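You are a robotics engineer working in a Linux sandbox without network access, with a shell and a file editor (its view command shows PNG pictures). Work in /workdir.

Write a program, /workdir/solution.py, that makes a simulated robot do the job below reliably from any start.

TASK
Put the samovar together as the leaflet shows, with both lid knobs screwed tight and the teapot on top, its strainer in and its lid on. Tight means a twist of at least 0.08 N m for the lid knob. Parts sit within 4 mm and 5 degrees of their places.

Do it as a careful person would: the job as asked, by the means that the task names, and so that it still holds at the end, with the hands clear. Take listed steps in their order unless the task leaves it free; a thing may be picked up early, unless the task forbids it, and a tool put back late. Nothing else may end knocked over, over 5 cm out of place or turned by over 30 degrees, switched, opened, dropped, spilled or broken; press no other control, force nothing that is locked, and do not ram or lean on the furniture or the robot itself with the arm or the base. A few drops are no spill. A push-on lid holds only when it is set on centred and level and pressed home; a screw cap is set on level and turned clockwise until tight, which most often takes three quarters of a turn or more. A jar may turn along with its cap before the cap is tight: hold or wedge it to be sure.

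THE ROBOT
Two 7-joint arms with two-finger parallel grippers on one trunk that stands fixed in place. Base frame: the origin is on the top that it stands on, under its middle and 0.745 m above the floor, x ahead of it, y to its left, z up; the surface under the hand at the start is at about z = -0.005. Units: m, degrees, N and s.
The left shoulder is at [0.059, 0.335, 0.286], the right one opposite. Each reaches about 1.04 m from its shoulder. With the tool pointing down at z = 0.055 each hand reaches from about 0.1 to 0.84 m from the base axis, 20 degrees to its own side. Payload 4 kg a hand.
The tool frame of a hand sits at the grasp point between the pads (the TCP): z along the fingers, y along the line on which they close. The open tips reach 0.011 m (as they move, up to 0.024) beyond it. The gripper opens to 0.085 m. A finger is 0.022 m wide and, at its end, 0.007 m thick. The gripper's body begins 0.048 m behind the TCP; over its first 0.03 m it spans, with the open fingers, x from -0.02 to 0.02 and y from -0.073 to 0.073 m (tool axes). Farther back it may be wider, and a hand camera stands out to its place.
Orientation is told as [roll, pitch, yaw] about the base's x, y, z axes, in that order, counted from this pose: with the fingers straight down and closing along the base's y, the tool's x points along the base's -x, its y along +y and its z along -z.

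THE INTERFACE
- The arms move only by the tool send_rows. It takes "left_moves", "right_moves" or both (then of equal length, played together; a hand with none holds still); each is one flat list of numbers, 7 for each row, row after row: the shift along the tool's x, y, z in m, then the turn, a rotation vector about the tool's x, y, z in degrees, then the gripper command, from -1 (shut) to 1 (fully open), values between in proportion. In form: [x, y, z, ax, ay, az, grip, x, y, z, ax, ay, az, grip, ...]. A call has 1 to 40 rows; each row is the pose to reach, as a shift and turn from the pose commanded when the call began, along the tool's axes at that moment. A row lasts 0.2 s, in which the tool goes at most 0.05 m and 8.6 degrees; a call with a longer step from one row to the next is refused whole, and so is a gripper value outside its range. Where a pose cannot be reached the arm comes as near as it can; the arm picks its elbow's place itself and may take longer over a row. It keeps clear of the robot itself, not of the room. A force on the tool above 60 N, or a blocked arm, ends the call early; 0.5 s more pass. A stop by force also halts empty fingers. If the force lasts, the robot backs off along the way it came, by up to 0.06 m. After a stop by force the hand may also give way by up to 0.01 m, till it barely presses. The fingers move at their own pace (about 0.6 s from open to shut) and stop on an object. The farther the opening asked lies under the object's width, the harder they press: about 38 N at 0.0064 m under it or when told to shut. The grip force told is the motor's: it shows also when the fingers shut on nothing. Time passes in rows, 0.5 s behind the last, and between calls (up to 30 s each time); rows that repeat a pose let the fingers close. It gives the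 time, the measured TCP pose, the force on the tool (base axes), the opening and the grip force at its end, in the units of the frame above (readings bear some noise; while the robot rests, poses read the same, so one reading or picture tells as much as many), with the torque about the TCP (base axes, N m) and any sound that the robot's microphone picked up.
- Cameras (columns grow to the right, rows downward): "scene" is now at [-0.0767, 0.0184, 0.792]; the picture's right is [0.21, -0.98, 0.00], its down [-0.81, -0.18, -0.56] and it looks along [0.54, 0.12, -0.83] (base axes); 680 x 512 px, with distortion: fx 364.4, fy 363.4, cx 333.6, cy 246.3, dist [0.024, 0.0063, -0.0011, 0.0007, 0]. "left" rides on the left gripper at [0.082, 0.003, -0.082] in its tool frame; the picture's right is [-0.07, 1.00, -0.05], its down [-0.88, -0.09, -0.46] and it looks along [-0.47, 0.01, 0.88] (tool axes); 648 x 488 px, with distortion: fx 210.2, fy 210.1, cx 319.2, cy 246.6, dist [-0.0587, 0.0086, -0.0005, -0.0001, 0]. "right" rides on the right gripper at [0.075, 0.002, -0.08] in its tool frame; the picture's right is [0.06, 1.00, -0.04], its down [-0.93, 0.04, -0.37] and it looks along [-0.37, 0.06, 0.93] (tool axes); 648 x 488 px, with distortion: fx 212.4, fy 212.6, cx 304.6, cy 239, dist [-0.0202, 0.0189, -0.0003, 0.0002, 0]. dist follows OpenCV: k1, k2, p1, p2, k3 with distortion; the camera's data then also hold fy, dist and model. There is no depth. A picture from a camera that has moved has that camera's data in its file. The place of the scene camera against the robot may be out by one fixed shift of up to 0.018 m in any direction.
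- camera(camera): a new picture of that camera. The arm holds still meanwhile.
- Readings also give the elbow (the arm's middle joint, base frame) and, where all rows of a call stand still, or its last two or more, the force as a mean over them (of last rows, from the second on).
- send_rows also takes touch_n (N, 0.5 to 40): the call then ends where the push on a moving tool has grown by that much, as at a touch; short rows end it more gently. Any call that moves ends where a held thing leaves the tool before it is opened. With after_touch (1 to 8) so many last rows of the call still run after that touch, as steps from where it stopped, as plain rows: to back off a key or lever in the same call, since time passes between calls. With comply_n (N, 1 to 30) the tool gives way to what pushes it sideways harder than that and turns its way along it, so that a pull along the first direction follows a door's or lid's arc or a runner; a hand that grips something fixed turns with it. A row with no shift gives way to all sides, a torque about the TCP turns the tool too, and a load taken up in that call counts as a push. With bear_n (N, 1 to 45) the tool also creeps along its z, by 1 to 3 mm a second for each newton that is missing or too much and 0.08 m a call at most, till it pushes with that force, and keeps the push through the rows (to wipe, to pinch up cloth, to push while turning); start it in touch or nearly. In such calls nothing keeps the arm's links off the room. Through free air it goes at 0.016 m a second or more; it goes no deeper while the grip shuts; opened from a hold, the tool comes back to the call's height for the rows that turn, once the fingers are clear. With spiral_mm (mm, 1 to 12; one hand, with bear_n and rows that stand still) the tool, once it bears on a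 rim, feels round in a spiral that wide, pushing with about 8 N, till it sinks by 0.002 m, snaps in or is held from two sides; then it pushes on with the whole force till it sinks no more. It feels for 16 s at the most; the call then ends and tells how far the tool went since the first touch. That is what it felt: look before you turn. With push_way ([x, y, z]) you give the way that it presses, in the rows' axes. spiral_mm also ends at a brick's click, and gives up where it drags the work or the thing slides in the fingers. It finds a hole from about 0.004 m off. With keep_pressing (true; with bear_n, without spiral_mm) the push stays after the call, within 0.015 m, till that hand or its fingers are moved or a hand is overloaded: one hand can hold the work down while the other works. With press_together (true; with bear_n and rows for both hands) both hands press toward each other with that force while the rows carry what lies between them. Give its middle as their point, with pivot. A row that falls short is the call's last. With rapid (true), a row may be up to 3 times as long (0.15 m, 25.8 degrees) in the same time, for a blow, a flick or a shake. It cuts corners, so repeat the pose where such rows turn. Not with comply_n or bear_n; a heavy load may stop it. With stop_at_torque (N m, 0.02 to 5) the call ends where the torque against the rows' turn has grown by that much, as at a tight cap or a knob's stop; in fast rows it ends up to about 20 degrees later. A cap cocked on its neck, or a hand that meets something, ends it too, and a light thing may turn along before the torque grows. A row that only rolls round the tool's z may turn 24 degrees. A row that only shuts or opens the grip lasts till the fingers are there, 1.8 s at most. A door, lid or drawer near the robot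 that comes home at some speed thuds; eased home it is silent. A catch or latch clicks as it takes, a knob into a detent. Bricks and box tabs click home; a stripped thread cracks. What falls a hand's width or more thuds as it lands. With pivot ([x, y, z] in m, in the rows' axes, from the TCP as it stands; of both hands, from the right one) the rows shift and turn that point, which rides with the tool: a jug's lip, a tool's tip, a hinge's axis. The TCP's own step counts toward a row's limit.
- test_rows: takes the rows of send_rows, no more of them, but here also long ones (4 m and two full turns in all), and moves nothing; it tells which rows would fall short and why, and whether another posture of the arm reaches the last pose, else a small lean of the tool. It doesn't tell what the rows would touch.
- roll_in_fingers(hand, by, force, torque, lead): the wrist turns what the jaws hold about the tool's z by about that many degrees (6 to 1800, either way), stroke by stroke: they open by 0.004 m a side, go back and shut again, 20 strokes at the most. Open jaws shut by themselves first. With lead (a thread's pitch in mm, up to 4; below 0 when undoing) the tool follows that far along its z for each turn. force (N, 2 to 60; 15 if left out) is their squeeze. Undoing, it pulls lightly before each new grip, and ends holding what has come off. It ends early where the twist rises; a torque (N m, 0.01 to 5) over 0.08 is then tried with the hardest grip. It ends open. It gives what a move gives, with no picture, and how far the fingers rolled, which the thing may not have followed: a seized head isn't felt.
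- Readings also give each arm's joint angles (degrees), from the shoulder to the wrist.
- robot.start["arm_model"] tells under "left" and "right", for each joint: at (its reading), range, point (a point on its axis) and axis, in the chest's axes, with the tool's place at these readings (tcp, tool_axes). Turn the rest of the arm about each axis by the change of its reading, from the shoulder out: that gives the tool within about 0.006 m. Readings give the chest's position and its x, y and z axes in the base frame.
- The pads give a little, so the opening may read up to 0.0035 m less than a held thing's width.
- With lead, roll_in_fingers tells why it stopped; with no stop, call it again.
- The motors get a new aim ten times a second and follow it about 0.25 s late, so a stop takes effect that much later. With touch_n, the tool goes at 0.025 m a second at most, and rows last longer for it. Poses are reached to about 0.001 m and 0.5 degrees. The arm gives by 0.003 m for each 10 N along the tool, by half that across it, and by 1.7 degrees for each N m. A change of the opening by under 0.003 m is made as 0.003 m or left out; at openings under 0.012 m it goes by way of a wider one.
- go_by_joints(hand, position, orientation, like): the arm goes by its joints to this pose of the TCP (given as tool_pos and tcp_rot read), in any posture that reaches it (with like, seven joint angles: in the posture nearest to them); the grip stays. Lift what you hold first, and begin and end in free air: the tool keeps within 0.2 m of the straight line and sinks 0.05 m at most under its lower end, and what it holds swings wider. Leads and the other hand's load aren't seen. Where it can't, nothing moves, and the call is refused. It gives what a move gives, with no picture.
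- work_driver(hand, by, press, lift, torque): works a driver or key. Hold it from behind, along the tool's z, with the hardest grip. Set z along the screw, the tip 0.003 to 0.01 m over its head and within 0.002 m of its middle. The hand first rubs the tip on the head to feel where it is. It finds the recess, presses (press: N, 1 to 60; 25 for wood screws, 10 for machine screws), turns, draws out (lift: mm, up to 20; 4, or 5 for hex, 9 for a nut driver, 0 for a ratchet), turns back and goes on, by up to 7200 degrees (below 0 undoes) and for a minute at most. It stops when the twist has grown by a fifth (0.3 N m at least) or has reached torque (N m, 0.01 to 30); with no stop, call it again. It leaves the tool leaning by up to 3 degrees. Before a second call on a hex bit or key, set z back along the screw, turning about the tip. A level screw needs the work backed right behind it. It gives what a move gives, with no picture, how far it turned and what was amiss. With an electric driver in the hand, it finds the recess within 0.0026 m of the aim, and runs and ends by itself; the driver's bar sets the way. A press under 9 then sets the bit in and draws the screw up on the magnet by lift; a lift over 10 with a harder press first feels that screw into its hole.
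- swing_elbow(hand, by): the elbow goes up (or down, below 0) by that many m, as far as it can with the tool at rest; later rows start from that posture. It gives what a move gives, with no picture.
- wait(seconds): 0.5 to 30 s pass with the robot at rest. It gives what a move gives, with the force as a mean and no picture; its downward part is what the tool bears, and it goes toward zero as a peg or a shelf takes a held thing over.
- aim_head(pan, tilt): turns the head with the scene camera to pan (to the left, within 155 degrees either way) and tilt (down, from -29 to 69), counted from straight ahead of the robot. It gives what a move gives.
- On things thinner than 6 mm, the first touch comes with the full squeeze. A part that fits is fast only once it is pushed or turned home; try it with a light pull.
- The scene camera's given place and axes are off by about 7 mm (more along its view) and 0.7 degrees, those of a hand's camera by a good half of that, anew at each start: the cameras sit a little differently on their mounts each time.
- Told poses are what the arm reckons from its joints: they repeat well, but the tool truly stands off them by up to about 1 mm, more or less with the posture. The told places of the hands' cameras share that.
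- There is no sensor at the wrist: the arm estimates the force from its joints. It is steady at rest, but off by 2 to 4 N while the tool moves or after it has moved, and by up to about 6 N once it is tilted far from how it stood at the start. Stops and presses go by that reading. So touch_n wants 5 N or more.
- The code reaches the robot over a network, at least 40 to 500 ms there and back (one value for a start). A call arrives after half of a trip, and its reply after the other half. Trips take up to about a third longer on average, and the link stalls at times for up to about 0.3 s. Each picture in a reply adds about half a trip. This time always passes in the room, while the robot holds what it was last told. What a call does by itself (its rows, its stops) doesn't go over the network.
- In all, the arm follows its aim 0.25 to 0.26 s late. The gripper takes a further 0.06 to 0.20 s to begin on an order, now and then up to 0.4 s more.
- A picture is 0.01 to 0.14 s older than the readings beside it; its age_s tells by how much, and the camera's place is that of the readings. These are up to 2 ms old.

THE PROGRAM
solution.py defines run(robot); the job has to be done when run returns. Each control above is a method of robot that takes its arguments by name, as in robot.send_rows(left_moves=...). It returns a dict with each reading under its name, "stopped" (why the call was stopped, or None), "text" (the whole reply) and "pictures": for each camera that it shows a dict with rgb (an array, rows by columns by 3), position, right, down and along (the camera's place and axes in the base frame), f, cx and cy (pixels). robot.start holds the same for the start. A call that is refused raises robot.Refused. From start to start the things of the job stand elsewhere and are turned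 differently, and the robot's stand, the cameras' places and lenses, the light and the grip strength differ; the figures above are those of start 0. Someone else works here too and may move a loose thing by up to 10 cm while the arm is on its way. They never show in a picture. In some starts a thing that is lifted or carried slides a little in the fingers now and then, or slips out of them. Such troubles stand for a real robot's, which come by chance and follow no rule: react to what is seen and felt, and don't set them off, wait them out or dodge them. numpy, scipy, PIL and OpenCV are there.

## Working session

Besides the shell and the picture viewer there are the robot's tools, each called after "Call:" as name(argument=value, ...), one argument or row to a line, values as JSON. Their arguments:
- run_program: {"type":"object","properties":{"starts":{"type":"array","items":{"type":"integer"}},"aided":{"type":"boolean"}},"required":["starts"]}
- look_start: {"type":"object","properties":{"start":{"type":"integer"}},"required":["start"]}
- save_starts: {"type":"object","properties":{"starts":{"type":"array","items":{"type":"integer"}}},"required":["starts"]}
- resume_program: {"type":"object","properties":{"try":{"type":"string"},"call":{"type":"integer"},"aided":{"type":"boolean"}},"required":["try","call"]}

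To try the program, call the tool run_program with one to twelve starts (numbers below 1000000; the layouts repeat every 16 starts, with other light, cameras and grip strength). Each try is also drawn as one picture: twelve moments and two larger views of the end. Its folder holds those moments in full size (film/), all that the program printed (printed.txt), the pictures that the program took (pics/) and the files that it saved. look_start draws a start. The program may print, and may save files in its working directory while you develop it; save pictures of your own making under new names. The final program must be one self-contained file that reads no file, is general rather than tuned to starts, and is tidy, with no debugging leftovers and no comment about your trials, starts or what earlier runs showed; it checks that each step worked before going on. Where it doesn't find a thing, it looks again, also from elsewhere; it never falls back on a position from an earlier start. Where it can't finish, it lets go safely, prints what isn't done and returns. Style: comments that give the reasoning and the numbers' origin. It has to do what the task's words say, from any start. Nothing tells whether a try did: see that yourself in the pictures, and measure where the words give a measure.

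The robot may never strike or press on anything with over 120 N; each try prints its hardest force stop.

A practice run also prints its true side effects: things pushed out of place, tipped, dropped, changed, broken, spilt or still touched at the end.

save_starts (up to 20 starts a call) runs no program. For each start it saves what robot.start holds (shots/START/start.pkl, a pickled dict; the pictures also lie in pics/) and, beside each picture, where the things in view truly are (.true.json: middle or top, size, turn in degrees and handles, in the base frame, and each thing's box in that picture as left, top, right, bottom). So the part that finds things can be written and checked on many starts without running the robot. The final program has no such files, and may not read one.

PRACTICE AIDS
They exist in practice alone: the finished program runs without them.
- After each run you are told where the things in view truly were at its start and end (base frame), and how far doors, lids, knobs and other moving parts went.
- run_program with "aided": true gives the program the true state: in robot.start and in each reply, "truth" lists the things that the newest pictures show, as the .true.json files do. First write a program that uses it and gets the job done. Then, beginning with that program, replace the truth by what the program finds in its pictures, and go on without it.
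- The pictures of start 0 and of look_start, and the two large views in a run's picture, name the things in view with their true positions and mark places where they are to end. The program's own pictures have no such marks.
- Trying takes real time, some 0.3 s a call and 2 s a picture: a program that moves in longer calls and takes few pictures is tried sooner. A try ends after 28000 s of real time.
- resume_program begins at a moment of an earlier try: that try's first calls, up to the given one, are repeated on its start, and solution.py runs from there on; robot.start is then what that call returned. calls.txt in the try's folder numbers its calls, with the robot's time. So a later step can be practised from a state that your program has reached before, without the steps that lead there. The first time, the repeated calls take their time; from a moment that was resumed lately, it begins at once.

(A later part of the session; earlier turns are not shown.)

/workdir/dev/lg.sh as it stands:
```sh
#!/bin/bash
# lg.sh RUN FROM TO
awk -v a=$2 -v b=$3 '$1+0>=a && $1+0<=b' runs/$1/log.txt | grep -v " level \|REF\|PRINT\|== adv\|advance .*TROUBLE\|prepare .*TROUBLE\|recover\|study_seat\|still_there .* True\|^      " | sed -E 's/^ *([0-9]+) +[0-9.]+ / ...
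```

```bash
cd /workdir && n=$(grep "note_fall crown" runs/024_start255/log.txt | awk '{print $1}'); dev/lg.sh 024_start255 $n $((n+130)); echo; n=$(grep "note_fall crown" runs/024_start243/log.txt | awk '{print $1}'); dev/lg.sh 024_start243 $n $((n+290)) | grep -v "pin_askew .*\(tap\|knob\|lid \|teapot\)\|inspect .* -> \|lower"
```

```text
394 note_fall crown -> at [ 0.3939 -0.0692 0.2384] 
398 pin_askew tap handle True err[-1.6 1.4 1.4] tilt 4.9/0 yaw -1.5 like 0.72
398 inspect right tap handle -> tap:0.7/-1.1 lid:1.5/0.1 lid:0.7/-0.0 lid:0.6/-0.0 cro:0.0/0.0 
402 pin_askew lid knob True err[ 0.5 0.5 -0.3] tilt 0.7/0 like 0.72
402 inspect right lid knob -> tap:0.2/-0.4 lid:2.0/0.2 lid:0.0/-0.0 lid:1.5/0.0 cro:0.0/0.0 
406 pin_askew lid knob True err[-0.2 0.8 -0.1] tilt 1.5/0 like 0.80
406 inspect right lid knob -> tap:1.2/-0.2 lid:1.7/0.0 lid:0.6/0.0 lid:0.6/0.0 cro:0.0/0.0 
410 pin_askew crown True err[ -29.3 -178.3 120.1] tilt 34.8/175 like 0.51
410 inspect right crown TROUBLE the crown hangs askew like 0.30
414 pin_askew lid True err[ 0.3 0.9 -0.8] tilt 0.2/0 yaw -0.5 like 0.74
414 inspect right lid -> tap:0.4/0.4 lid:1.5/0.1 lid:0.4/0.0 lid:0.6/-0.0 
414 study right crown TROUBLE the crown is not where it was like -1.00
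424 seek crown -> err[ -56.3 -263.8 -23.8] tilt 89.6/175 like 0.47 [15s]
430 pin_askew crown False err[ -56.3 -263.8 -23.8] tilt 89.6/175 like 0.10
430 study right crown TROUBLE the crown is not where it was like 0.19
441 seek crown -> err[ -63.8 -265.5 8.2] tilt 60.8/175 like 0.33 [15s]
445 study right crown -> err[ -55.7 -238. 18.6] tilt 90.6/175 like 0.43 
449 pin_askew crown False err[ -55.7 -238. 18.6] tilt 90.6/175 like 0.09
449 study right crown TROUBLE the crown is not where it was like 0.20
459 seek crown -> err[ -6.8 -13.9 -6.3] tilt 0.4/175 like 0.14 [15s]
467 study right crown -> err[ 0.8 -1.1 -0.9] tilt 179.5/175 like 0.71 
473 study left crown -> err[ 1.1 -0.5 -1.1] tilt 179.6/175 like 0.72 
473 prepare crown -> plan(-56 left grasp(w0.056 tilt 120) to [ 0.594 -0.03 0.031] tilt 60) False [12s]
476 still_there crown False 6.1 mm like 0.22
485 seek crown -> err[ 4.1 -3.7 -4. ] tilt 179.8/175 like 0.21 [12s]
490 study left crown -> err[ 0.9 -0.3 -1.4] tilt 179.4/175 like 0.80 
490 prepare crown -> plan(-56 left grasp(w0.056 tilt 120) to [ 0.594 -0.03 0.031] tilt 60) False [9s]
495 still_there crown False 2.2 mm like 0.26
508 seek crown -> err[ 8.4 -3.3 -4.7] tilt 179.7/175 like 0.51 [13s]
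512 study left crown -> err[ 0.8 -0.5 -1. ] tilt 179.6/175 like 0.70 
512 prepare crown -> plan(-96 left grasp(w0.056 tilt 120) to [ 0.594 -0.03 0.031] tilt 60) False [8s]
515 still_there crown False 6.6 mm like 0.16

414 note_fall crown -> at [ 0.4142 -0.0602 0.2252] 
430 pin_askew crown True err[ -18.3 -229.8 126.7] tilt 17.9/175 like 0.43
430 inspect right crown TROUBLE the crown hangs askew like 0.32
434 study right crown TROUBLE the crown is not where it was like -1.00
444 seek crown -> err[ -0.2 4.4 -26.5] tilt 9.9/175 like 0.61 
455 study right crown -> err[-0.2 0. -0.4] tilt 175.0/175 like 0.77 
455 prepare crown -> plan(-61 right grasp(w0.056 tilt 120) to [ 0.715 -0.168 0.025] tilt 60) False [8s]
461 close_on right crown grasp(w0.056 tilt 120) -> 0.0557
466 check_hold right -> err[-0.2 0.1 0.2] tilt 60.1/60 like 0.73 moved [-0.3 0.1 -0. ] [-0. 0. 0.3] 
482 study left crown -> err[ 0.3 -0.3 -0.4] tilt 59.6/59 like 0.65 
482 prepare crown -> plan(87 left grasp(w0.0045 tilt 0) to [ 0.415 -0.06 0.163] tilt 0) True 
489 close_on left crown grasp(w0.0045 tilt 0) -> 0.0053
493 check_hold left -> err[0.4 0.3 0. ] tilt 0.3/0 like 0.74 moved [-0.8 0.5 0.3] [-0.1 -0.1 -0.6] 
502 pin_askew crown True err[-0.1 0.4 -0.3] tilt 0.5/0 like 0.78
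506 study left teapot -> err[-0.4 -0.3 0.8] tilt 0.1/0 yaw 0.4 like 0.53 
506 prepare teapot -> plan(125 left grasp(w0.0555 tilt 0) to [ 0.415 -0.061 0.197] tilt 0) True 
511 close_on left teapot grasp(w0.0555 tilt 0) -> 0.0568
515 check_hold left -> err[ 0.6 -0.7 0.9] tilt 0.3/0 yaw -0.4 like 0.55 moved [0.1 0.4 0. ] [-0.1 0. 0.4] 
530 study left strainer -> err[-0. 0.1 0.5] tilt 0.1/0 like 0.76 
530 prepare strainer -> plan(98 left grasp(w0.0535 tilt 0) to [ 0.415 -0.06 0.239] tilt 0) True 
536 close_on left strainer grasp(w0.0535 tilt 0) -> 0.0543
539 ! send_rows practice drop thud 
540 note_fall strainer -> at [ 0.5262 -0.1342 0.2913] 
563 seek strainer -> err[-46.6 172.5 4.2] tilt 75.1/180 like 0.20 [5s]
568 pin_askew strainer False err[-46.6 172.5 4.2] tilt 75.1/180 like -0.04
568 study left strainer TROUBLE the strainer is not where it was like 0.14
602 seek strainer -> err[-328.6 392.2 -11. ] tilt 179.7/180 like 0.15 [40s]
608 study right strainer -> err[-330.6 403.9 -7.7] tilt 179.9/180 like 0.41 
608 prepare strainer -> plan(-44 right grasp(w0.0415 tilt 135) to [ 0.644 -0.044 0.019] tilt 75) False [16s]
613 close_on right strainer grasp(w0.0415 tilt 135) TROUBLE the fingers shut to 14 mm on the strainer like -1.00
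615 study right strainer TROUBLE the strainer is not where it was like -1.00
625 seek strainer -> err[-329. 406.7 -8.9] tilt 179.4/180 like 0.24 [6s]
625 study right strainer TROUBLE the strainer is not where it was like -1.00
633 seek strainer -> err[-338.2 395.1 -8.9] tilt 0.2/180 like 0.18 [5s]
644 pin_askew strainer True err[-331.8 406.3 -37.8] tilt 2.8/180 like 0.59
644 study right strainer -> err[-331.8 406.3 -37.8] tilt 2.8/180 like 0.59 
644 prepare strainer -> plan(77 right grasp(w0.0535 tilt 15) to [ 0.415 -0.06 0.239] tilt 0) True [4s]
650 close_on right strainer grasp(w0.0535 tilt 15) -> 0.0557
654 check_hold right TROUBLE the strainer does not sit in the fingers as it should like 0.25
671 pin_askew strainer True err[-343.1 421.6 -26.9] tilt 15.3/180 like 0.65
671 study right strainer -> err[-343.1 421.6 -26.9] tilt 15.3/180 like 0.65 
671 prepare strainer -> plan(42 right grasp(w0.0535 tilt 45) to [ 0.644 -0.026 0. ] tilt 0) False [5s]
674 still_there strainer False 6.8 mm like 0.20
681 seek strainer -> err[-337.2 397.4 -8.7] tilt 0.2/180 like 0.21 
691 pin_askew strainer True err[-335. 411.9 -35.6] tilt 25.7/180 like 0.51
691 study right strainer -> err[-335. 411.9 -35.6] tilt 25.7/180 like 0.51 
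691 study right strainer TROUBLE the strainer is not where it was like -1.00
703 seek strainer -> err[-337.8 393.3 -6.6] tilt 0.1/180 like 0.25 [7s]
```

```bash
cd /workdir && ls && wc -l src/*.py && cat dev/build.py && ls runs | tail -30
```

```text
data
dev
log.txt
pics
replies.pkl
runs
shots
solution.py
src
start0
tmp
  164 src/10_geometry.py
  232 src/15_arm.py
   87 src/20_shapes.py
  150 src/25_parts.py
  239 src/40_views.py
  123 src/50_finding.py
  146 src/60_scene.py
  133 src/70_planning.py
  568 src/80_job.py
 1842 total
"""build.py [final | STATEFILE]"""
import glob,sys,base64,zlib
src='\n\n\n'.join(open(f).read().strip('\n') for f in sorted(glob.glob('/workdir/src/*.py')))+'\n'
arg=sys.argv[1] if len(sys.argv)>1 else None
if arg!='final':
    src+='\nDROPS=%s\n'%__import__('os').environ.get('DROPS','{}')
    src+='\nRESUME=%r\n'%(base64.b64encode(zlib.compress(open(arg,'rb').read())) if arg else None)+open('/workdir/dev/harness.py').read()
open('/workdir/solution.py','w').write(src); print(len(src.splitlines()),'lines')
022_start215
022_start217
022_start218
022_start221
022_start222
022_start223
023_start224
023_start225
023_start226
023_start228
023_start229
023_start230
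023_start231
023_start232
023_start235
023_start236
023_start238
023_start239
024_start240
024_start241
024_start243
024_start244
024_start245
024_start246
024_start247
024_start248
024_start249
024_start250
024_start253
024_start255
```

```bash
cd /workdir && cat src/10_geometry.py src/15_arm.py
```

```text
import collections
import copy
import functools
import itertools
import math

import cv2
import numpy as np
from scipy import ndimage
from scipy.optimize import least_squares
from scipy.spatial.transform import Rotation


class Trouble(Exception):
    """A step did not go as planned; the text says what was seen or felt."""


# --------------------------------------------------------------------------------------
# Geometry. Lengths are in m, angles in degrees, and a pose is a 4 x 4 matrix.
# --------------------------------------------------------------------------------------

UP = np.array([0.0, 0.0, 1.0])
FINGERS_DOWN = np.diag([-1.0, 1.0, -1.0, 1.0])  # the tool at roll, pitch and yaw 0


def unit(v):
    return np.asarray(v, float) / (np.linalg.norm(v, axis=-1, keepdims=True) + 1e-12)


def wrap(angle, period=360.0):
    return (angle + period / 2) % period - period / 2


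def heading(v):
    return math.degrees(math.atan2(v[1], v[0]))


def angle_between(a, b):
    return math.degrees(math.acos(np.clip(unit(a) @ unit(b), -1, 1)))


def shift(x=0.0, y=0.0, z=0.0):
    pose = np.eye(4)
    pose[:3, 3] = x, y, z
    return pose


def turn(x=0.0, y=0.0, z=0.0):
    """The turn by a rotation vector."""
    pose = np.eye(4)
    pose[:3, :3] = cv2.Rodrigues(np.radians([x, y, z]))[0]
    return pose


def turn_of(pose):
    return Rotation.from_matrix(pose[:3, :3]).as_rotvec(degrees=True)


def inverse(pose):
    out = np.eye(4)
    out[:3, :3] = pose[:3, :3].T
    out[:3, 3] = -pose[:3, :3].T @ pose[:3, 3]
    return out


def carry(pose, points):
    return np.asarray(points, float) @ pose[:3, :3].T + pose[:3, 3]


def moved_to(pose, place):
    out = pose.copy()
    out[:3, 3] = place
    return out


def swing(a, b):
    """The shortest turn that takes direction a to direction b."""
    axis = np.cross(a, b)
    if np.linalg.norm(axis) < 1e-9:
        axis = np.cross(a, np.eye(3)[np.argmin(np.abs(a))])
    return turn(*unit(axis) * angle_between(a, b))


def distance(a, b):
    return float(np.linalg.norm(a[:3, 3] - b[:3, 3]))


def angle_apart(a, b):
    return math.degrees(math.acos(np.clip((np.sum(a[:3, :3] * b[:3, :3]) - 1) / 2, -1, 1)))


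def tilt_of(pose):
    return angle_between(pose[:3, 2], UP)


def levelled(pose):
    return shift(*pose[:3, 3]) @ turn(z=heading(pose[:, 0]))


def circle(radius, z=0.0, count=24):
    a = np.arange(count) * 2 * np.pi / count
    return np.stack([radius * np.cos(a), radius * np.sin(a), np.full(count, z)], 1)


def between(a, b, step, step_turn=7.5):
    """Poses from a (left out) to b, in steps no longer than those given."""
    rotation = turn_of(inverse(a) @ b)
    count = max(1, math.ceil(max(distance(a, b) / step, np.linalg.norm(rotation) / step_turn)))
    return [moved_to(a @ turn(*rotation * s), a[:3, 3] * (1 - s) + b[:3, 3] * s)
            for s in np.arange(1, count + 1) / count]


class Solids:
    """Boxes and cylinders that the hands and their loads keep away from."""

    def __init__(self, solids):
        self.into = np.array([inverse(pose) for pose, _, _ in solids], np.float32)
        self.half = np.array([half for _, half, _ in solids], np.float32)
        self.round = np.array([is_round for _, _, is_round in solids])

    def gaps(self, points, which=slice(None)):
        """The distance of each point from each solid (below 0: inside)."""
        into, half, is_round = self.into[which], self.half[which], self.round[which, None]
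        x, y, z = np.abs(into[:, :3, :3] @ points.T.astype(np.float32) + into[:, :3, 3:]).swapaxes(0, 1)
        out = np.array([np.where(is_round, np.sqrt(x * x + y * y), x), np.where(is_round, -1, y), z])
        out -= half.T[:, :, None]
        return np.sqrt((np.maximum(out, 0) ** 2).sum(0)) + np.minimum(out.max(0), 0)

    def gap(self, points):
        """The least of these distances; exact up to 6 cm."""
        middle = points.mean(0, keepdims=True)
        near = self.gaps(middle)[:, 0] < np.linalg.norm(points - middle, axis=1).max() + 0.06
        return min(0.06, float(self.gaps(points, near).min())) if near.any() else 0.06


def box(x, y, z):
    """A box, given by its two bounds along each axis."""
    bounds = np.array([x, y, z], float)
    return shift(*bounds.mean(1)), np.abs(bounds[:, 1] - bounds[:, 0]) / 2, False


def cylinder(radius, z0, z1, x=0.0, y=0.0):
    return shift(x, y, (z0 + z1) / 2), np.array([radius, radius, abs(z1 - z0) / 2]), True


def placed(pose, solids):
    return [(pose @ own, half, is_round) for own, half, is_round in solids]


def skin(solids, spacing):
    """Points on the surfaces of solids."""
    points = []
    for pose, half, is_round in solids:
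        ticks = [np.linspace(-h, h, math.ceil(2 * h / spacing) + 1) for h in half]
        if is_round:
            count = max(8, math.ceil(2 * np.pi * half[0] / spacing))
            local = np.vstack([circle(half[0], z, count) for z in ticks[2]])
        else:
            local = np.stack(np.meshgrid(*ticks), -1).reshape(-1, 3)
            local = local[(np.abs(local) >= half - 1e-9).any(1)]
        points.append(carry(pose, local))
    return np.vstack(points)


# --------------------------------------------------------------------------------------
# The arms
# --------------------------------------------------------------------------------------

OPEN = 0.085
LINK = 0.055  # the radius of the arm's long links
EYE = np.array([0.08, 0, -0.08])  # about where a hand's camera sits, in the tool frame
# The joints' working ranges: short of their stops, of a stretched elbow and of a straight wrist.
JOINTS_LOW = np.array([-125, -60, -90, 16, -125, 12, -165])
JOINTS_HIGH = np.array([125, 120, 90, 143, 125, 114, 165])


def tip_reach(opening):
    """How far the finger tips stand beyond the TCP: 11 mm open, 24 mm shut, on a 57 mm link's arc."""
    return 0.024 - 0.0572 + math.sqrt(0.0572 ** 2 - (min(opening, OPEN) / 2 - 0.006) ** 2)


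def finger_solids(opening):
    """Pads, finger backs and links, in the tool frame, as one hand's camera shows the other hand."""
    tip, y = tip_reach(opening), opening / 2
    solids = []
    for side in (-1, 1):
        solids += [box((-0.011, 0.011), (side * y, side * (y + 0.0075)), (tip - 0.038, tip)),
                   box((-0.009, 0.009), (side * (y + 0.007), side * (y + 0.014)), (tip - 0.038, tip - 0.007)),
                   box((-0.015, 0.015), (side * y, side * (y + 0.019)), (tip - 0.045, tip - 0.038)),
                   box((-0.02, 0.02), (side * y, side * (y + 0.032)), (tip - 0.058, tip - 0.046)),
                   box((-0.02, 0.02), (side * y / 2, side * min(y + 0.048, 0.073)), (tip - 0.075, tip - 0.058))]
    return solids + [box((-0.02, 0.02), (-0.07, 0.07), (-0.093, tip - 0.075))]


# The palm, the plug box behind it, the hand camera, the wrist's housing and the wrist.
HAND_SOLIDS = [box((-0.032, 0.032), (-0.04, 0.04), (-0.09, -0.058)),
               cylinder(0.04, -0.15, -0.09),
               box((-0.054, -0.03), (-0.02, 0.02), (-0.122, -0.082)),
               box((0.064, 0.108), (-0.02, 0.02), (-0.12, -0.077)),
               box((0.04, 0.088), (-0.047, 0.047), (-0.175, -0.135)),
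               cylinder(0.042, -0.35, -0.15)]


@functools.lru_cache(maxsize=None)
def hand_points(opening):
    return np.vstack([skin(finger_solids(opening), 0.011), skin(HAND_SOLIDS, 0.025)])


class Arm:
    """One arm: its reach, its readings and its moves."""

    def __init__(self, robot, name):
        self.robot, self.name = robot, name
        model = robot.start["arm_model"][name]
        points = np.array(model["point"])
        self.shoulder = np.array([*points[0, :2], points[1, 2]]) + robot.start["chest position"]
        self.upper = np.linalg.norm(points[3] - points[1])
        self.fore = np.linalg.norm(points[5] - points[3])
        self.hand = np.linalg.norm(points[5] - model["tcp"])
        # The two arms are mirror images: their rolling joints count the other way round.
        self.signs = np.array([-1, 1, 1, 1, 1, 1, 1] if name == "left" else [1, 1, -1, 1, -1, 1, -1])
        self.neighbour = []  # the room that the other arm takes while it waits
        self.asked = OPEN  # the opening last commanded
        self.held = None  # the thing in the fingers,
        self.hold = None  # its pose in the tool frame,
        self.source = None  # the tool's way back to where they took it,
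        self.width = None  # and its width, for as long as the fingers are round it
        self.read(robot.start)
        self.aim = self.pose  # the pose last commanded, from which rows are counted

    def read(self, reply):
        self.reply = reply
        self.pose = shift(*reply[self.name + "_tool_pos"])
        self.pose[:3, :3] = Rotation.from_euler("xyz", reply[self.name + "_tcp_rot"], degrees=True).as_matrix()
        self.pose = self.pose @ FINGERS_DOWN
        self.elbow = np.array(reply[self.name + "_elbow"])
        self.opening = reply[self.name + "_gripper_width"]
        self.joints = np.array(reply[self.name + "_joint angles"])
        return reply

    def posture(self, tool):
        """The joint angles for one pose or many, with the elbow straight up. A wrist out of reach is drawn in."""
        x, y, z = (tool[..., :3, 3] - self.hand * tool[..., :3, 2] - self.shoulder).T
        a, b = self.upper, self.fore
        least, most = (math.cos(math.radians(limit)) for limit in (JOINTS_HIGH[3] + 1, JOINTS_LOW[3] - 1))
        bend = np.arccos(np.clip((x * x + y * y + z * z - a * a - b * b) / (2 * a * b), least, most))
        ahead, aside = a + b * np.cos(bend), b * np.sin(bend)
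        pan = np.arctan2(y, x)
        lean = np.arccos(np.minimum(z / np.hypot(ahead, aside), 1)) - np.arctan2(aside, ahead)
        u, v, w = tool[..., :3, :3].T.swapaxes(0, 1)  # the tool's axes, turned back into the forearm's frame
        u, v = np.cos(pan) * u + np.sin(pan) * v, np.cos(pan) * v - np.sin(pan) * u
        u, w = np.cos(lean + bend) * u - np.sin(lean + bend) * w, np.cos(lean + bend) * w + np.sin(lean + bend) * u
        return np.degrees([pan, lean, 0 * pan, bend, np.arctan2(v[2], u[2]), np.arctan2(np.hypot(u[2], v[2]), w[2]),
                           np.arctan2(-w[1], w[0])]).T

    def pose_at(self, q):
        return (shift(*self.shoulder) @ turn(z=q[0]) @ turn(y=q[1]) @ shift(z=self.upper) @ turn(y=q[3])
                @ shift(z=self.fore) @ turn(z=q[4]) @ turn(y=q[5]) @ shift(z=self.hand) @ turn(z=q[6] + 180))

    def ease(self, tool):
        """Degrees left before the first joint leaves its working range (below 0: out of reach)."""
        q = self.posture(tool)
        return np.minimum(q - JOINTS_LOW, JOINTS_HIGH - q).min(-1)

    def points(self, opening=None):
        """Points on the hand and on what it holds, in the tool frame."""
        points = hand_points(round(self.opening if opening is None else opening, 3))
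        return points if self.held is None else np.vstack([points, carry(self.hold, self.held.kind.skin)])

    def links(self, tool):
        """The shoulder, the elbow and the wrist for a pose, with the elbow straight up."""
        pan, lean = self.posture(tool)[:2]
        elbow = self.shoulder + self.upper * (turn(z=pan) @ turn(y=lean))[:3, 2]
        return np.array([self.shoulder, elbow, carry(tool, -self.hand * UP)])

    def solids(self):
        """The room that the arm takes now. The robot refuses to bring the axes of two links within 0.13 m."""
        solids = placed(self.pose, HAND_SOLIDS + finger_solids(self.opening))
        for end in self.links(self.pose)[::2]:
            solids += placed(shift(*end) @ swing(UP, self.elbow - end),
                             [cylinder(0.14 - LINK, 0, math.dist(end, self.elbow) + 0.09)])
        return solids

    def gap(self, tool, points, solids):
        """How near the solids come to points on the hand, or to the arm from half way up its first link."""
        shoulder, elbow, wrist = self.links(tool)
        axes = np.vstack([np.linspace((shoulder + elbow) / 2, elbow, 7), np.linspace(elbow, wrist, 9)])
        return min(solids.gap(carry(tool, points)), solids.gaps(axes).min() - LINK)

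    def command(self, control, **arguments):
        """Calls a control that moves the arm by itself; later rows count from where it ended."""
        try:
            self.read(getattr(self.robot, control)(hand=self.name, **arguments))
        except self.robot.Refused as refusal:
            raise Trouble(f"{control} was refused: {refusal}") from refusal
        self.aim = self.pose
        return self.reply

    def play(self, poses, opening=None, **options):
        """Sends poses as rows. Returns why the arm was stopped, or None."""
        if opening is not None:
            self.asked = float(np.clip(opening, 0, OPEN))
        poses = list(poses)
        while poses:
            # A call takes 40 rows, and a rotation vector only names turns under half a circle.
            back, rows = inverse(self.aim), []
            while poses and len(rows) < 40 and (not rows or np.linalg.norm(rows[-1][3:6]) < 150):
                self.aim = poses.pop(0)
                step = back @ self.aim
                rows.append([*step[:3, 3], *turn_of(step), 2 * self.asked / OPEN - 1])
            try:
                self.read(self.robot.send_rows(**{self.name + "_moves": np.ravel(rows).tolist()}, **options))
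            except self.robot.Refused as refusal:
                self.aim = inverse(back)
                raise Trouble(f"a move was refused: {refusal}") from refusal
            if self.reply["stopped"] or distance(self.pose, self.aim) > 0.012:
                self.aim = self.pose
                return self.reply["stopped"] or "it fell short"
        return None

    def go(self, tool, step=0.03, opening=None, **options):
        """A straight move through free air."""
        stopped = self.play(between(self.aim, tool, step), opening, **options)
        if stopped:
            raise Trouble(f"the {self.name} arm stopped: {stopped}")

    def grip(self, opening):
        self.play([self.aim] * 2, opening)

    def route(self, goal, solids, points):
        """The lowest way up and across, and then down, that keeps clear of everything: by 25 mm if there is one.

        Across, the joints move evenly, so none meets its stop and an upright load stays upright.
        Next to its ends the way may be as near to things as the ends are themselves.
        """
        def column(end, last_joint):
            postures = [self.posture(shift(z=z) @ end) for z in np.arange(0, max(0.5 - end[2, 3], 0.01), 0.03)]
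            for q in postures:
                q[6] = last_joint + wrap(q[6] - last_joint)
            low, high = np.minimum(JOINTS_LOW, postures[0]), np.maximum(JOINTS_HIGH, postures[0])
            postures = np.clip(postures, low, high)
            return postures, [end] + [self.pose_at(q) for q in postures[1:]]

        def clear(poses, margin):
            return all(self.gap(tool, points, solids)
                       > min(margin, *(gap - 0.003 + 0.1 * distance(tool, end) for end, gap in ends))
                       for tool in poses)

        ends = [(end, self.gap(end, points, solids)) for end in (self.aim, goal)]
        over_start, rise = column(self.aim, self.joints[6] * self.signs[6])
        over_goal, fall = column(goal, self.posture(goal)[6])
        # A longer way passes above the tallest loose part, in case one has been moved unseen. It also keeps the
        # wrist above the shoulder: the elbow swivels down as the hand turns, and has to stay above the leaflet.
        long = distance(self.aim, goal) > 0.1 or angle_apart(self.aim, goal) > 30
        price = [[k + 20 * (long and (carry(tool, points)[:, 2].min() < 0.09 or self.links(tool)[2, 2] < 0.35))
                  for k, tool in enumerate(poses)] for poses in (rise, fall)]
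        # A detour pans the arm toward its own side while the hand turns, away from the other arm.
        for detour, margin in itertools.product((0, 25 * np.sign(self.shoulder[1])), (0.025, 0.012, 0.005)):
            heights = [range(len(list(itertools.takewhile(lambda tool: clear([tool], margin), poses))))
                       for poses in (rise, fall)]
            for i, j in sorted(itertools.product(*heights), key=lambda ij: price[0][ij[0]] + price[1][ij[1]]):
                change = np.abs(over_goal[j] - over_start[i])
                count = math.ceil(max(change[:4].max() / 1.2, change.max() / 2.5, 2 * abs(detour), 1))
                postures = np.linspace(over_start[i], over_goal[j], count + 1)
                postures[:, 0] += detour * np.sin(np.linspace(0, np.pi, count + 1))
                if all(clear(map(self.pose_at, postures[1:-1:stride]), margin) for stride in (7, 1)):  # coarsely first
                    return [*rise[1:i + 1], *map(self.pose_at, postures[1:-1]), fall[j]], fall[j::-1]
        raise Trouble(f"the {self.name} arm has no free way to {np.round(goal[:3, 3], 2)}")

    def follow(self, way, opening):
        """Goes through poses in as few rows as their limits allow."""
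        fine, rows = [self.aim], [self.aim]
        for tool in way:
            fine += between(fine[-1], tool, 0.006, 1.2)
        for tool, following in zip(fine[1:], fine[2:]):
            if distance(rows[-1], following) > 0.04 or angle_apart(rows[-1], following) > 8.4:
                rows.append(tool)
        stopped = self.play(rows[1:] + way[-1:], opening)
        if stopped:
            raise Trouble(f"the {self.name} arm stopped: {stopped}")
        # On long ways the robot's own aim strays by a few mm; its reading is off by up to 1 mm for friction.
        gap = inverse(self.aim) @ self.pose
        self.aim = self.aim @ nudge(0.6 * np.array([*gap[:3, 3], *turn_of(gap)]))

    def travel(self, goal, solids, opening=None):
        """Goes to a pose round whatever stands in the way."""
        if distance(self.pose_at(self.posture(goal)), goal) > 0.005:
            raise Trouble(f"the {self.name} arm does not reach {np.round(goal[:3, 3], 2)}")
        points = self.points() if opening is None else np.vstack([self.points(), self.points(opening)])
        way, down = self.route(goal, solids, points)
        if self.links(goal)[1, 2] < 0.58:  # far out the elbow comes low, so it is first put up, as it was planned
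            self.follow(way, opening)
            way = []
            if self.elbow[2] < self.links(self.aim)[1, 2] - 0.01:
                self.command("swing_elbow", by=0.2)
        self.follow(way + down, opening)
```

```bash
cd /workdir && cat src/20_shapes.py src/25_parts.py
```

```text
# --------------------------------------------------------------------------------------
# The parts. Their measures are read from close pictures, with the board's grid as the rule.
# --------------------------------------------------------------------------------------

def lathe(*profile, pose=shift()):
    """A turned shape: (radius, height) in mm, from the underside outward, up and in again."""
    return pose, np.array(profile) / 1000


def rod(*stops):
    """Round bars that join stops, each given as x, y, z and radius in mm."""
    lathes = []
    for (*a, radius_a), (*b, radius_b) in zip(stops, stops[1:]):
        length = math.dist(a, b)
        lathes.append(lathe((0, 0), (radius_a, 0), (radius_b, length), (0, length),
                            pose=shift(*np.divide(a, 1000)) @ swing(UP, np.subtract(b, a))))
    return lathes


class Shape:
    """What a thing looks like: the edges that its turned shapes show from a given place.

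    A small thing's inner edges blur. It is known by its silhouette alone, and by its `tone`:
    a mix of red, green and blue that is higher inside the silhouette than outside.
    """

    def __init__(self, lathes, tone=None):
        self.tone = tone
        cones, corners, walls = [], [], []
        for pose, profile in lathes:
            axes = pose[:3, :3]
            spacing = 0.012 * math.sqrt((np.ptp(profile, axis=0) * [2, 1]).max())  # 1 mm on a stud, 5 on the body
            normals = unit(np.diff(profile, axis=0)[:, ::-1] * [1, -1])
            for a, b, normal in zip(profile, profile[1:], normals):
                height = b[1] - a[1] or 1e-5
                cones.append([*carry(pose, a[1] * UP), *axes[:, 2] * np.sign(height), abs(height), a[0], b[0]])
                count = round(math.dist(a, b) / spacing)
                for s in (np.arange(count) + 0.5) / max(count, 1):
                    radius, z = a + (b - a) * s
                    if abs(normal[0]) > 0.05:
                        walls.append([*carry(pose, z * UP), *axes[:, 2], radius, *normal])
            for (radius, z), before, after in zip(profile[1:], normals, normals[1:]):
                out = circle(1, 0, math.ceil(2 * np.pi * radius / spacing)) @ axes.T
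                corners.append(np.hstack([carry(pose, z * UP) + radius * out, np.cross(axes[:, 2], out)]
                                         + [n[0] * out + n[1] * axes[:, 2] for n in (before, after)]))
        self.cones, self.corners, self.walls = np.array(cones), np.vstack(corners), np.array(walls)

    def hides(self, points, eye):
        """Which points lie behind the shape; all in its own frame."""
        foot, axis, (height, r0, r1) = self.cones[:, :3], self.cones[:, 3:6], self.cones[:, 6:].T
        slope, ways, start = (r1 - r0) / height, points - eye, eye - foot
        level, climb = (start * axis).sum(1), ways @ axis.T
        radius = r0 + slope * level
        # A ray meets a cone where a t^2 + 2 b t + c = 0; t is 1 at the point.
        a = (ways ** 2).sum(1, keepdims=True) - climb ** 2 * (1 + slope ** 2)
        b = ways @ start.T - climb * (level + slope * radius)
        c = (start ** 2).sum(1) - level ** 2 - radius ** 2
        hidden = np.zeros(len(points), bool)
        with np.errstate(invalid="ignore", divide="ignore"):
            root = np.sqrt(b * b - a * c)
            for t in ((-b - root) / a, (-b + root) / a):
                hidden |= ((t > 0) & (t < 1) & (np.abs(level + t * climb - height / 2) <= height / 2)).any(1)
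        return hidden

    def edges(self, eye):
        """Points on the outlines and sharp corners seen from `eye`, and the edges' directions there."""
        place, tangent, before, after = np.split(self.corners, 4, axis=1)
        faces = [((eye - place) * normal).sum(1) > 0 for normal in (before, after)]
        sharp = (before * after).sum(1) < 0.7
        kept = (faces[0] != faces[1]) | (faces[0] & sharp)
        found = [(place[kept], tangent[kept], unit(before + after)[kept])]
        middle, axis, radius, outward, upward = np.split(self.walls, [3, 6, 7, 8], axis=1)
        above = ((eye - middle) * axis).sum(1, keepdims=True)
        aside = eye - middle - above * axis
        grazing = (radius - upward * above / outward) / (np.linalg.norm(aside, axis=1, keepdims=True) + 1e-9)
        kept = np.abs(grazing[:, 0]) < 1
        for side in (-1, 1):
            out = grazing * unit(aside) + side * np.sqrt(np.abs(1 - grazing ** 2)) * np.cross(axis, unit(aside))
            found.append(((middle + radius * out)[kept], (outward * axis - upward * out)[kept],
                          (outward * out + upward * axis)[kept]))
        points, tangents, normals = map(np.vstack, zip(*found))
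        beside = points + 0.0003 * normals
        seen = ~self.hides(2 * beside - eye if self.tone else beside, eye)
        tangents *= np.sign((np.cross(tangents, points - eye) * normals).sum(1, keepdims=True))  # clockwise
        return points[seen], tangents[seen]
class Kind:
    """A kind of thing. Its frame lies in the middle of its foot, with z along its axis.

    core, marks: its turned shapes. The marks are those that show how a round core is turned.
    solids: the room that it takes. period: the turn after which it looks the same (0: any).
    colour: bounds on lightness, red over green and green over blue, as logarithms against the board's.
    tilts: the turns about its x at which it can lie still.
    grips: the grasps that are firm enough to set it on. spare_grips: others that do to turn it over.
    """

    def __init__(self, name, core, solids, colour, marks=(), period=0, tilts=(0,), grips=(), spare_grips=(), tone=None):
        self.name, self.solids, self.colour, self.period = name, solids, colour, period
        self.grips, self.all_grips = grips, [*grips, *spare_grips]
        self.shape, self.core = Shape([*core, *marks], tone), Shape(core, tone)
        self.marks = marks and Shape(marks)
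        self.skin = self.shape.corners[::3, :3]
        self.middle = UP * self.shape.corners[:, 2].max() / 2
        self.radius = np.linalg.norm(self.skin - self.middle, axis=1).max()
        self.rests = []  # with the middle over the origin
        for tilt in tilts:
            rest = turn(x=tilt) @ shift(*-self.middle)
            self.rests.append(shift(z=-carry(rest, self.shape.corners[:, :3])[:, 2].min()) @ rest if tilt else shift())

    def stances(self, rest):
        """The turns about the vertical in which a search has to try one of the rests."""
        if 5 < tilt_of(rest) < 175:
            return [turn(z=yaw) @ rest for yaw in range(0, 360, 24)]
        return [turn(z=yaw) @ rest for yaw in range(0, self.period if self.period and not self.marks else 1, 30)]


class Thing:
    """A thing of some kind, and where it is believed to be."""

    def __init__(self, kind, pose=None):
        self.kind, self.pose = kind, pose
        self.views = []  # the close views taken since it was last moved
        self.misses = []  # the places where it was expected, and was not
        self.tries = []  # the arms and tool poses that have gone for it; if it is still there, they did not do

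    @property
    def middle(self):
        return carry(self.pose, self.kind.middle)

    def hides(self, points, eye):
        return self.kind.shape.hides(carry(inverse(self.pose), points), carry(inverse(self.pose), eye))

    def lost(self):
        """Forgets where the thing is, and gives the trouble to raise."""
        self.misses.append(self.middle)
        self.pose, self.views = None, []
        return Trouble(f"the {self.kind.name} is not where it was")


Grasp = collections.namedtuple("Grasp", "pose width cost")


def grip(z, width, yaws=range(0, 360, 15), tilts=range(-165, 181, 15), aside=0.0, depth=0.005, cost=0.0):
    """Ways to pinch a thing across its axis at height z, with the finger tips `depth` beyond that place.

    Slanted pads may also take it off their middle, which keeps their lower corners off the table.
    """
    return [Grasp(turn(z=yaw) @ shift(0, aside, z) @ turn(y=tilt) @ FINGERS_DOWN
                  @ shift(off, 0, depth - tip_reach(width)), width, cost + 500 * abs(off))
            for yaw in yaws for tilt in tilts for off in ((0, -0.004, 0.004) if 30 <= tilt % 90 <= 60 else (0,))]


def ring(x, z):
    """One of the four rings of the tap handle's bow."""
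    return lathe((4, -3), (8.2, -3), (8.2, 3), (4, 3), (4, -3), (8.2, -3), pose=shift(x, 0, z) @ turn(x=90))


PALE = (-0.9, 2.0), (0.07, 0.4), (0.06, 0.55)
BLACK = (-2.0, -0.2), (0.05, 0.33), (0.03, 0.35)
GOLDEN = (-1.0, 0.6), (0.2, 0.6), (0.3, 1.5)
RED = (-1.5, 0.6), (0.42, 2.0), (-0.5, 1.5)

COCK = lathe((0, 65), (11.1, 65), (11.1, 92.3), (8.3, 92.3), (6.2, 89.3), (6.2, 67), (0, 67), pose=shift(y=-0.1213))
PINS = [lathe((0, 9), (2.3, 9), (2.3, 21.7), (0, 21.7), pose=shift(x)) for x in (0.062, -0.062)]
SOCKET, STUDS = Shape([COCK]), [(pin[0][0, 3], Shape([pin])) for pin in PINS]

BODY = Kind("body",
            [lathe((35, 15), (35, 45), (70, 60), (77, 80), (81, 110), (84.5, 154), (86.4, 154), (86.4, 159.3),
                   (82.7, 159.3), (74.2, 67), (0, 67))],
            [cylinder(0.087, 0.08, 0.16), cylinder(0.077, 0.052, 0.08), cylinder(0.048, 0, 0.052),
             box((-0.061, 0.061), (-0.061, 0.061), (0, 0.021)),
             box((-0.12, 0.12), (-0.032, 0.032), (0.115, 0.147)), box((-0.006, 0.006), (-0.157, 0), (0.055, 0.087)),
             cylinder(0.0115, 0.065, 0.0925, y=-0.1213)], PALE, period=360,
            marks=[*rod((112, -29, 139, 7.5), (112, 29, 139, 7.5)), *rod((-112, -29, 139, 7.5), (-112, 29, 139, 7.5)),
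                   *rod((0, -78, 80, 6), (0, -112, 80, 6)),
                   *rod((0, -130, 80, 4.5), (0, -147.5, 78, 4.5), (0, -152.5, 56, 4.5)),
                   COCK])
LID = Kind("lid", [lathe((0, 0), (80, 0), (80, 7), (87.7, 7), (87.7, 10.5), (23.8, 11), (23.8, 35), (0, 35))],
           [cylinder(0.088, 0, 0.011), cylinder(0.024, 0, 0.036), *(cylinder(0.0025, 0, 0.022, x) for x, _ in STUDS)],
           PALE, period=180, marks=PINS,
           grips=grip(0.026, 0.048, tilts=range(-30, 31, 10), depth=0.007))
CROWN = Kind("crown",
             [lathe((25, 20), (25, 0), (28, 0), (28, 17.6), (46, 30.6), (46, 49.5), (43.6, 49.5), (42.6, 35),
                    (20, 33.5), (20, 20))],
             [cylinder(0.028, 0, 0.02), cylinder(0.04, 0.02, 0.034), cylinder(0.046, 0.026, 0.034)]
             + [wall for yaw in range(0, 360, 30)
                for wall in placed(turn(z=yaw), [box((0.043, 0.046), (-0.012, 0.012), (0.034, 0.05))])],
             PALE, tilts=(0, 60, 90, 180),
             grips=grip(0.044, 0.0045, tilts=(-10, 0, 10), aside=0.0445, depth=0.0065),
             spare_grips=grip(0.0455, 0.0045, tilts=(-60, -45, -30, 30, 45, 60), aside=0.0445, cost=10)
             + grip(0.006, 0.056, tilts=range(105, 256, 15), cost=20))
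TEAPOT = Kind("teapot",
              [lathe((0, 0), (28.6, 0), (35.5, 10), (41.9, 20), (45.7, 31), (44.6, 42), (39.3, 52), (27.4, 62),
                     (27.4, 71.6), (24.9, 71.6), (24.9, 60), (40, 30), (0, 4))],
              [cylinder(0.046, 0, 0.05), cylinder(0.038, 0, 0.057), cylinder(0.028, 0, 0.072),
               box((-0.078, 0.078), (-0.007, 0.007), (0.022, 0.068))], RED, period=360,
              marks=[*rod((40, 0, 27.6, 7), (58.5, 0, 39.2, 7), (74.4, 0, 66.3, 3.6)),
                     *rod((-36, 0, 53.5, 4), (-63, 0, 60, 4), (-73.6, 0, 45.7, 4), (-61, 0, 29, 4), (-42, 0, 26, 4))],
              grips=grip(0.068, 0.0555, tilts=(-15, -8, 0, 8, 15), depth=0.0055))
STRAINER = Kind("strainer",
                [lathe((0, 0), (18.8, 0), (22.6, 30), (27, 30), (27, 38.5), (21.5, 38.5), (16.7, 2), (0, 2))],
                [cylinder(0.022, 0, 0.03), cylinder(0.027, 0.03, 0.039)], PALE, tilts=(0, 75, 180),
                grips=grip(0.036, 0.0535, tilts=range(-30, 31, 15), depth=0.004),
                spare_grips=grip(0.034, 0.0535, tilts=(-90, -75, -60, -45, 45, 60, 75, 90))
                + grip(0.008, 0.0415, tilts=range(105, 256, 15), cost=10))
TEAPOT_LID = Kind("teapot lid",
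                  [lathe((0, 0), (19, 0), (19, 7), (28, 8.7), (19, 12.3), (6.1, 15.4), (7.3, 27), (6.1, 28.5),
                         (0, 28.5))],
                  [cylinder(0.028, 0, 0.013), cylinder(0.0075, 0, 0.029)], RED, tilts=(0, 35, 138),
                  grips=grip(0.024, 0.0145, tilts=range(-60, 61, 15)), spare_grips=grip(0.0087, 0.056, cost=20))
TAP = Kind("tap handle",
           [lathe((0, 0), (5.6, 0), (6, 19), (10.4, 19), (10.4, 22.5), (3, 22.5), (3, 27)),
            ring(0, 0.035), ring(0, 0.055), ring(0.011, 0.045), ring(-0.011, 0.045)],
           [cylinder(0.006, 0, 0.027), cylinder(0.0105, 0.019, 0.023),
            box((-0.0082, 0.0082), (-0.003, 0.003), (0.027, 0.063)),
            box((-0.0195, 0.0195), (-0.003, 0.003), (0.037, 0.053))],
           GOLDEN, period=180, tilts=(0, 100), tone=(0, 1, -1),
           grips=grip(0.048, 0.006, yaws=(0, 180), tilts=range(-40, 41, 10))
           + grip(0.045, 0.0385, yaws=(90, 270), tilts=range(-45, 46, 15), cost=15),
           spare_grips=grip(0.021, 0.021, yaws=(90, 270), tilts=range(-130, 131, 5), cost=20))
KNOB = Kind("lid knob",
            [lathe((0, 8), (3.1, 8), (3.1, 0), (9.3, 0), (9.3, 2), (7.6, 8.5), (12.4, 15.2), (12.4, 25), (9.7, 28.7),
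                   (0, 29.5))],
            [cylinder(0.0125, 0, 0.03)], BLACK, tilts=(0, 90, 180), tone=(0, -0.3, -0.3),
            grips=grip(0.02, 0.025, tilts=(0,)),
            spare_grips=grip(0.02, 0.025, tilts=range(15, 360, 15))
            + grip(0.0165, 0.025, tilts=(-150, -135, -120, 120, 135, 150)))
BLOCK = Kind("wooden block", [lathe((0, 0), (25, 0), (25, 20), (6.5, 20), (6.5, 1), (0, 1))],
             [cylinder(0.025, 0, 0.02)], GOLDEN)
# The leaflet leans back by 30 degrees. It is known by its edges and by the rules between its ten panels.
LEAFLET = Kind("leaflet",
               [bar for x in (-210, -123, -41, 41, 123, 210) for bar in rod((x, 0, 0, 0.3), (x, 153, 265, 0.3))]
               + [bar for y, z in ((0, 0), (72, 125), (140, 243), (153, 265))
                  for bar in rod((-210, y, z, 0.3), (210, y, z, 0.3))],
               placed(turn(x=-30), [box((-0.225, 0.225), (-0.008, 0.1), (0, 0.32))])
               + [box((-0.225, 0.225), (0.07, 0.2), (0, 0.13))], PALE, period=360)
```

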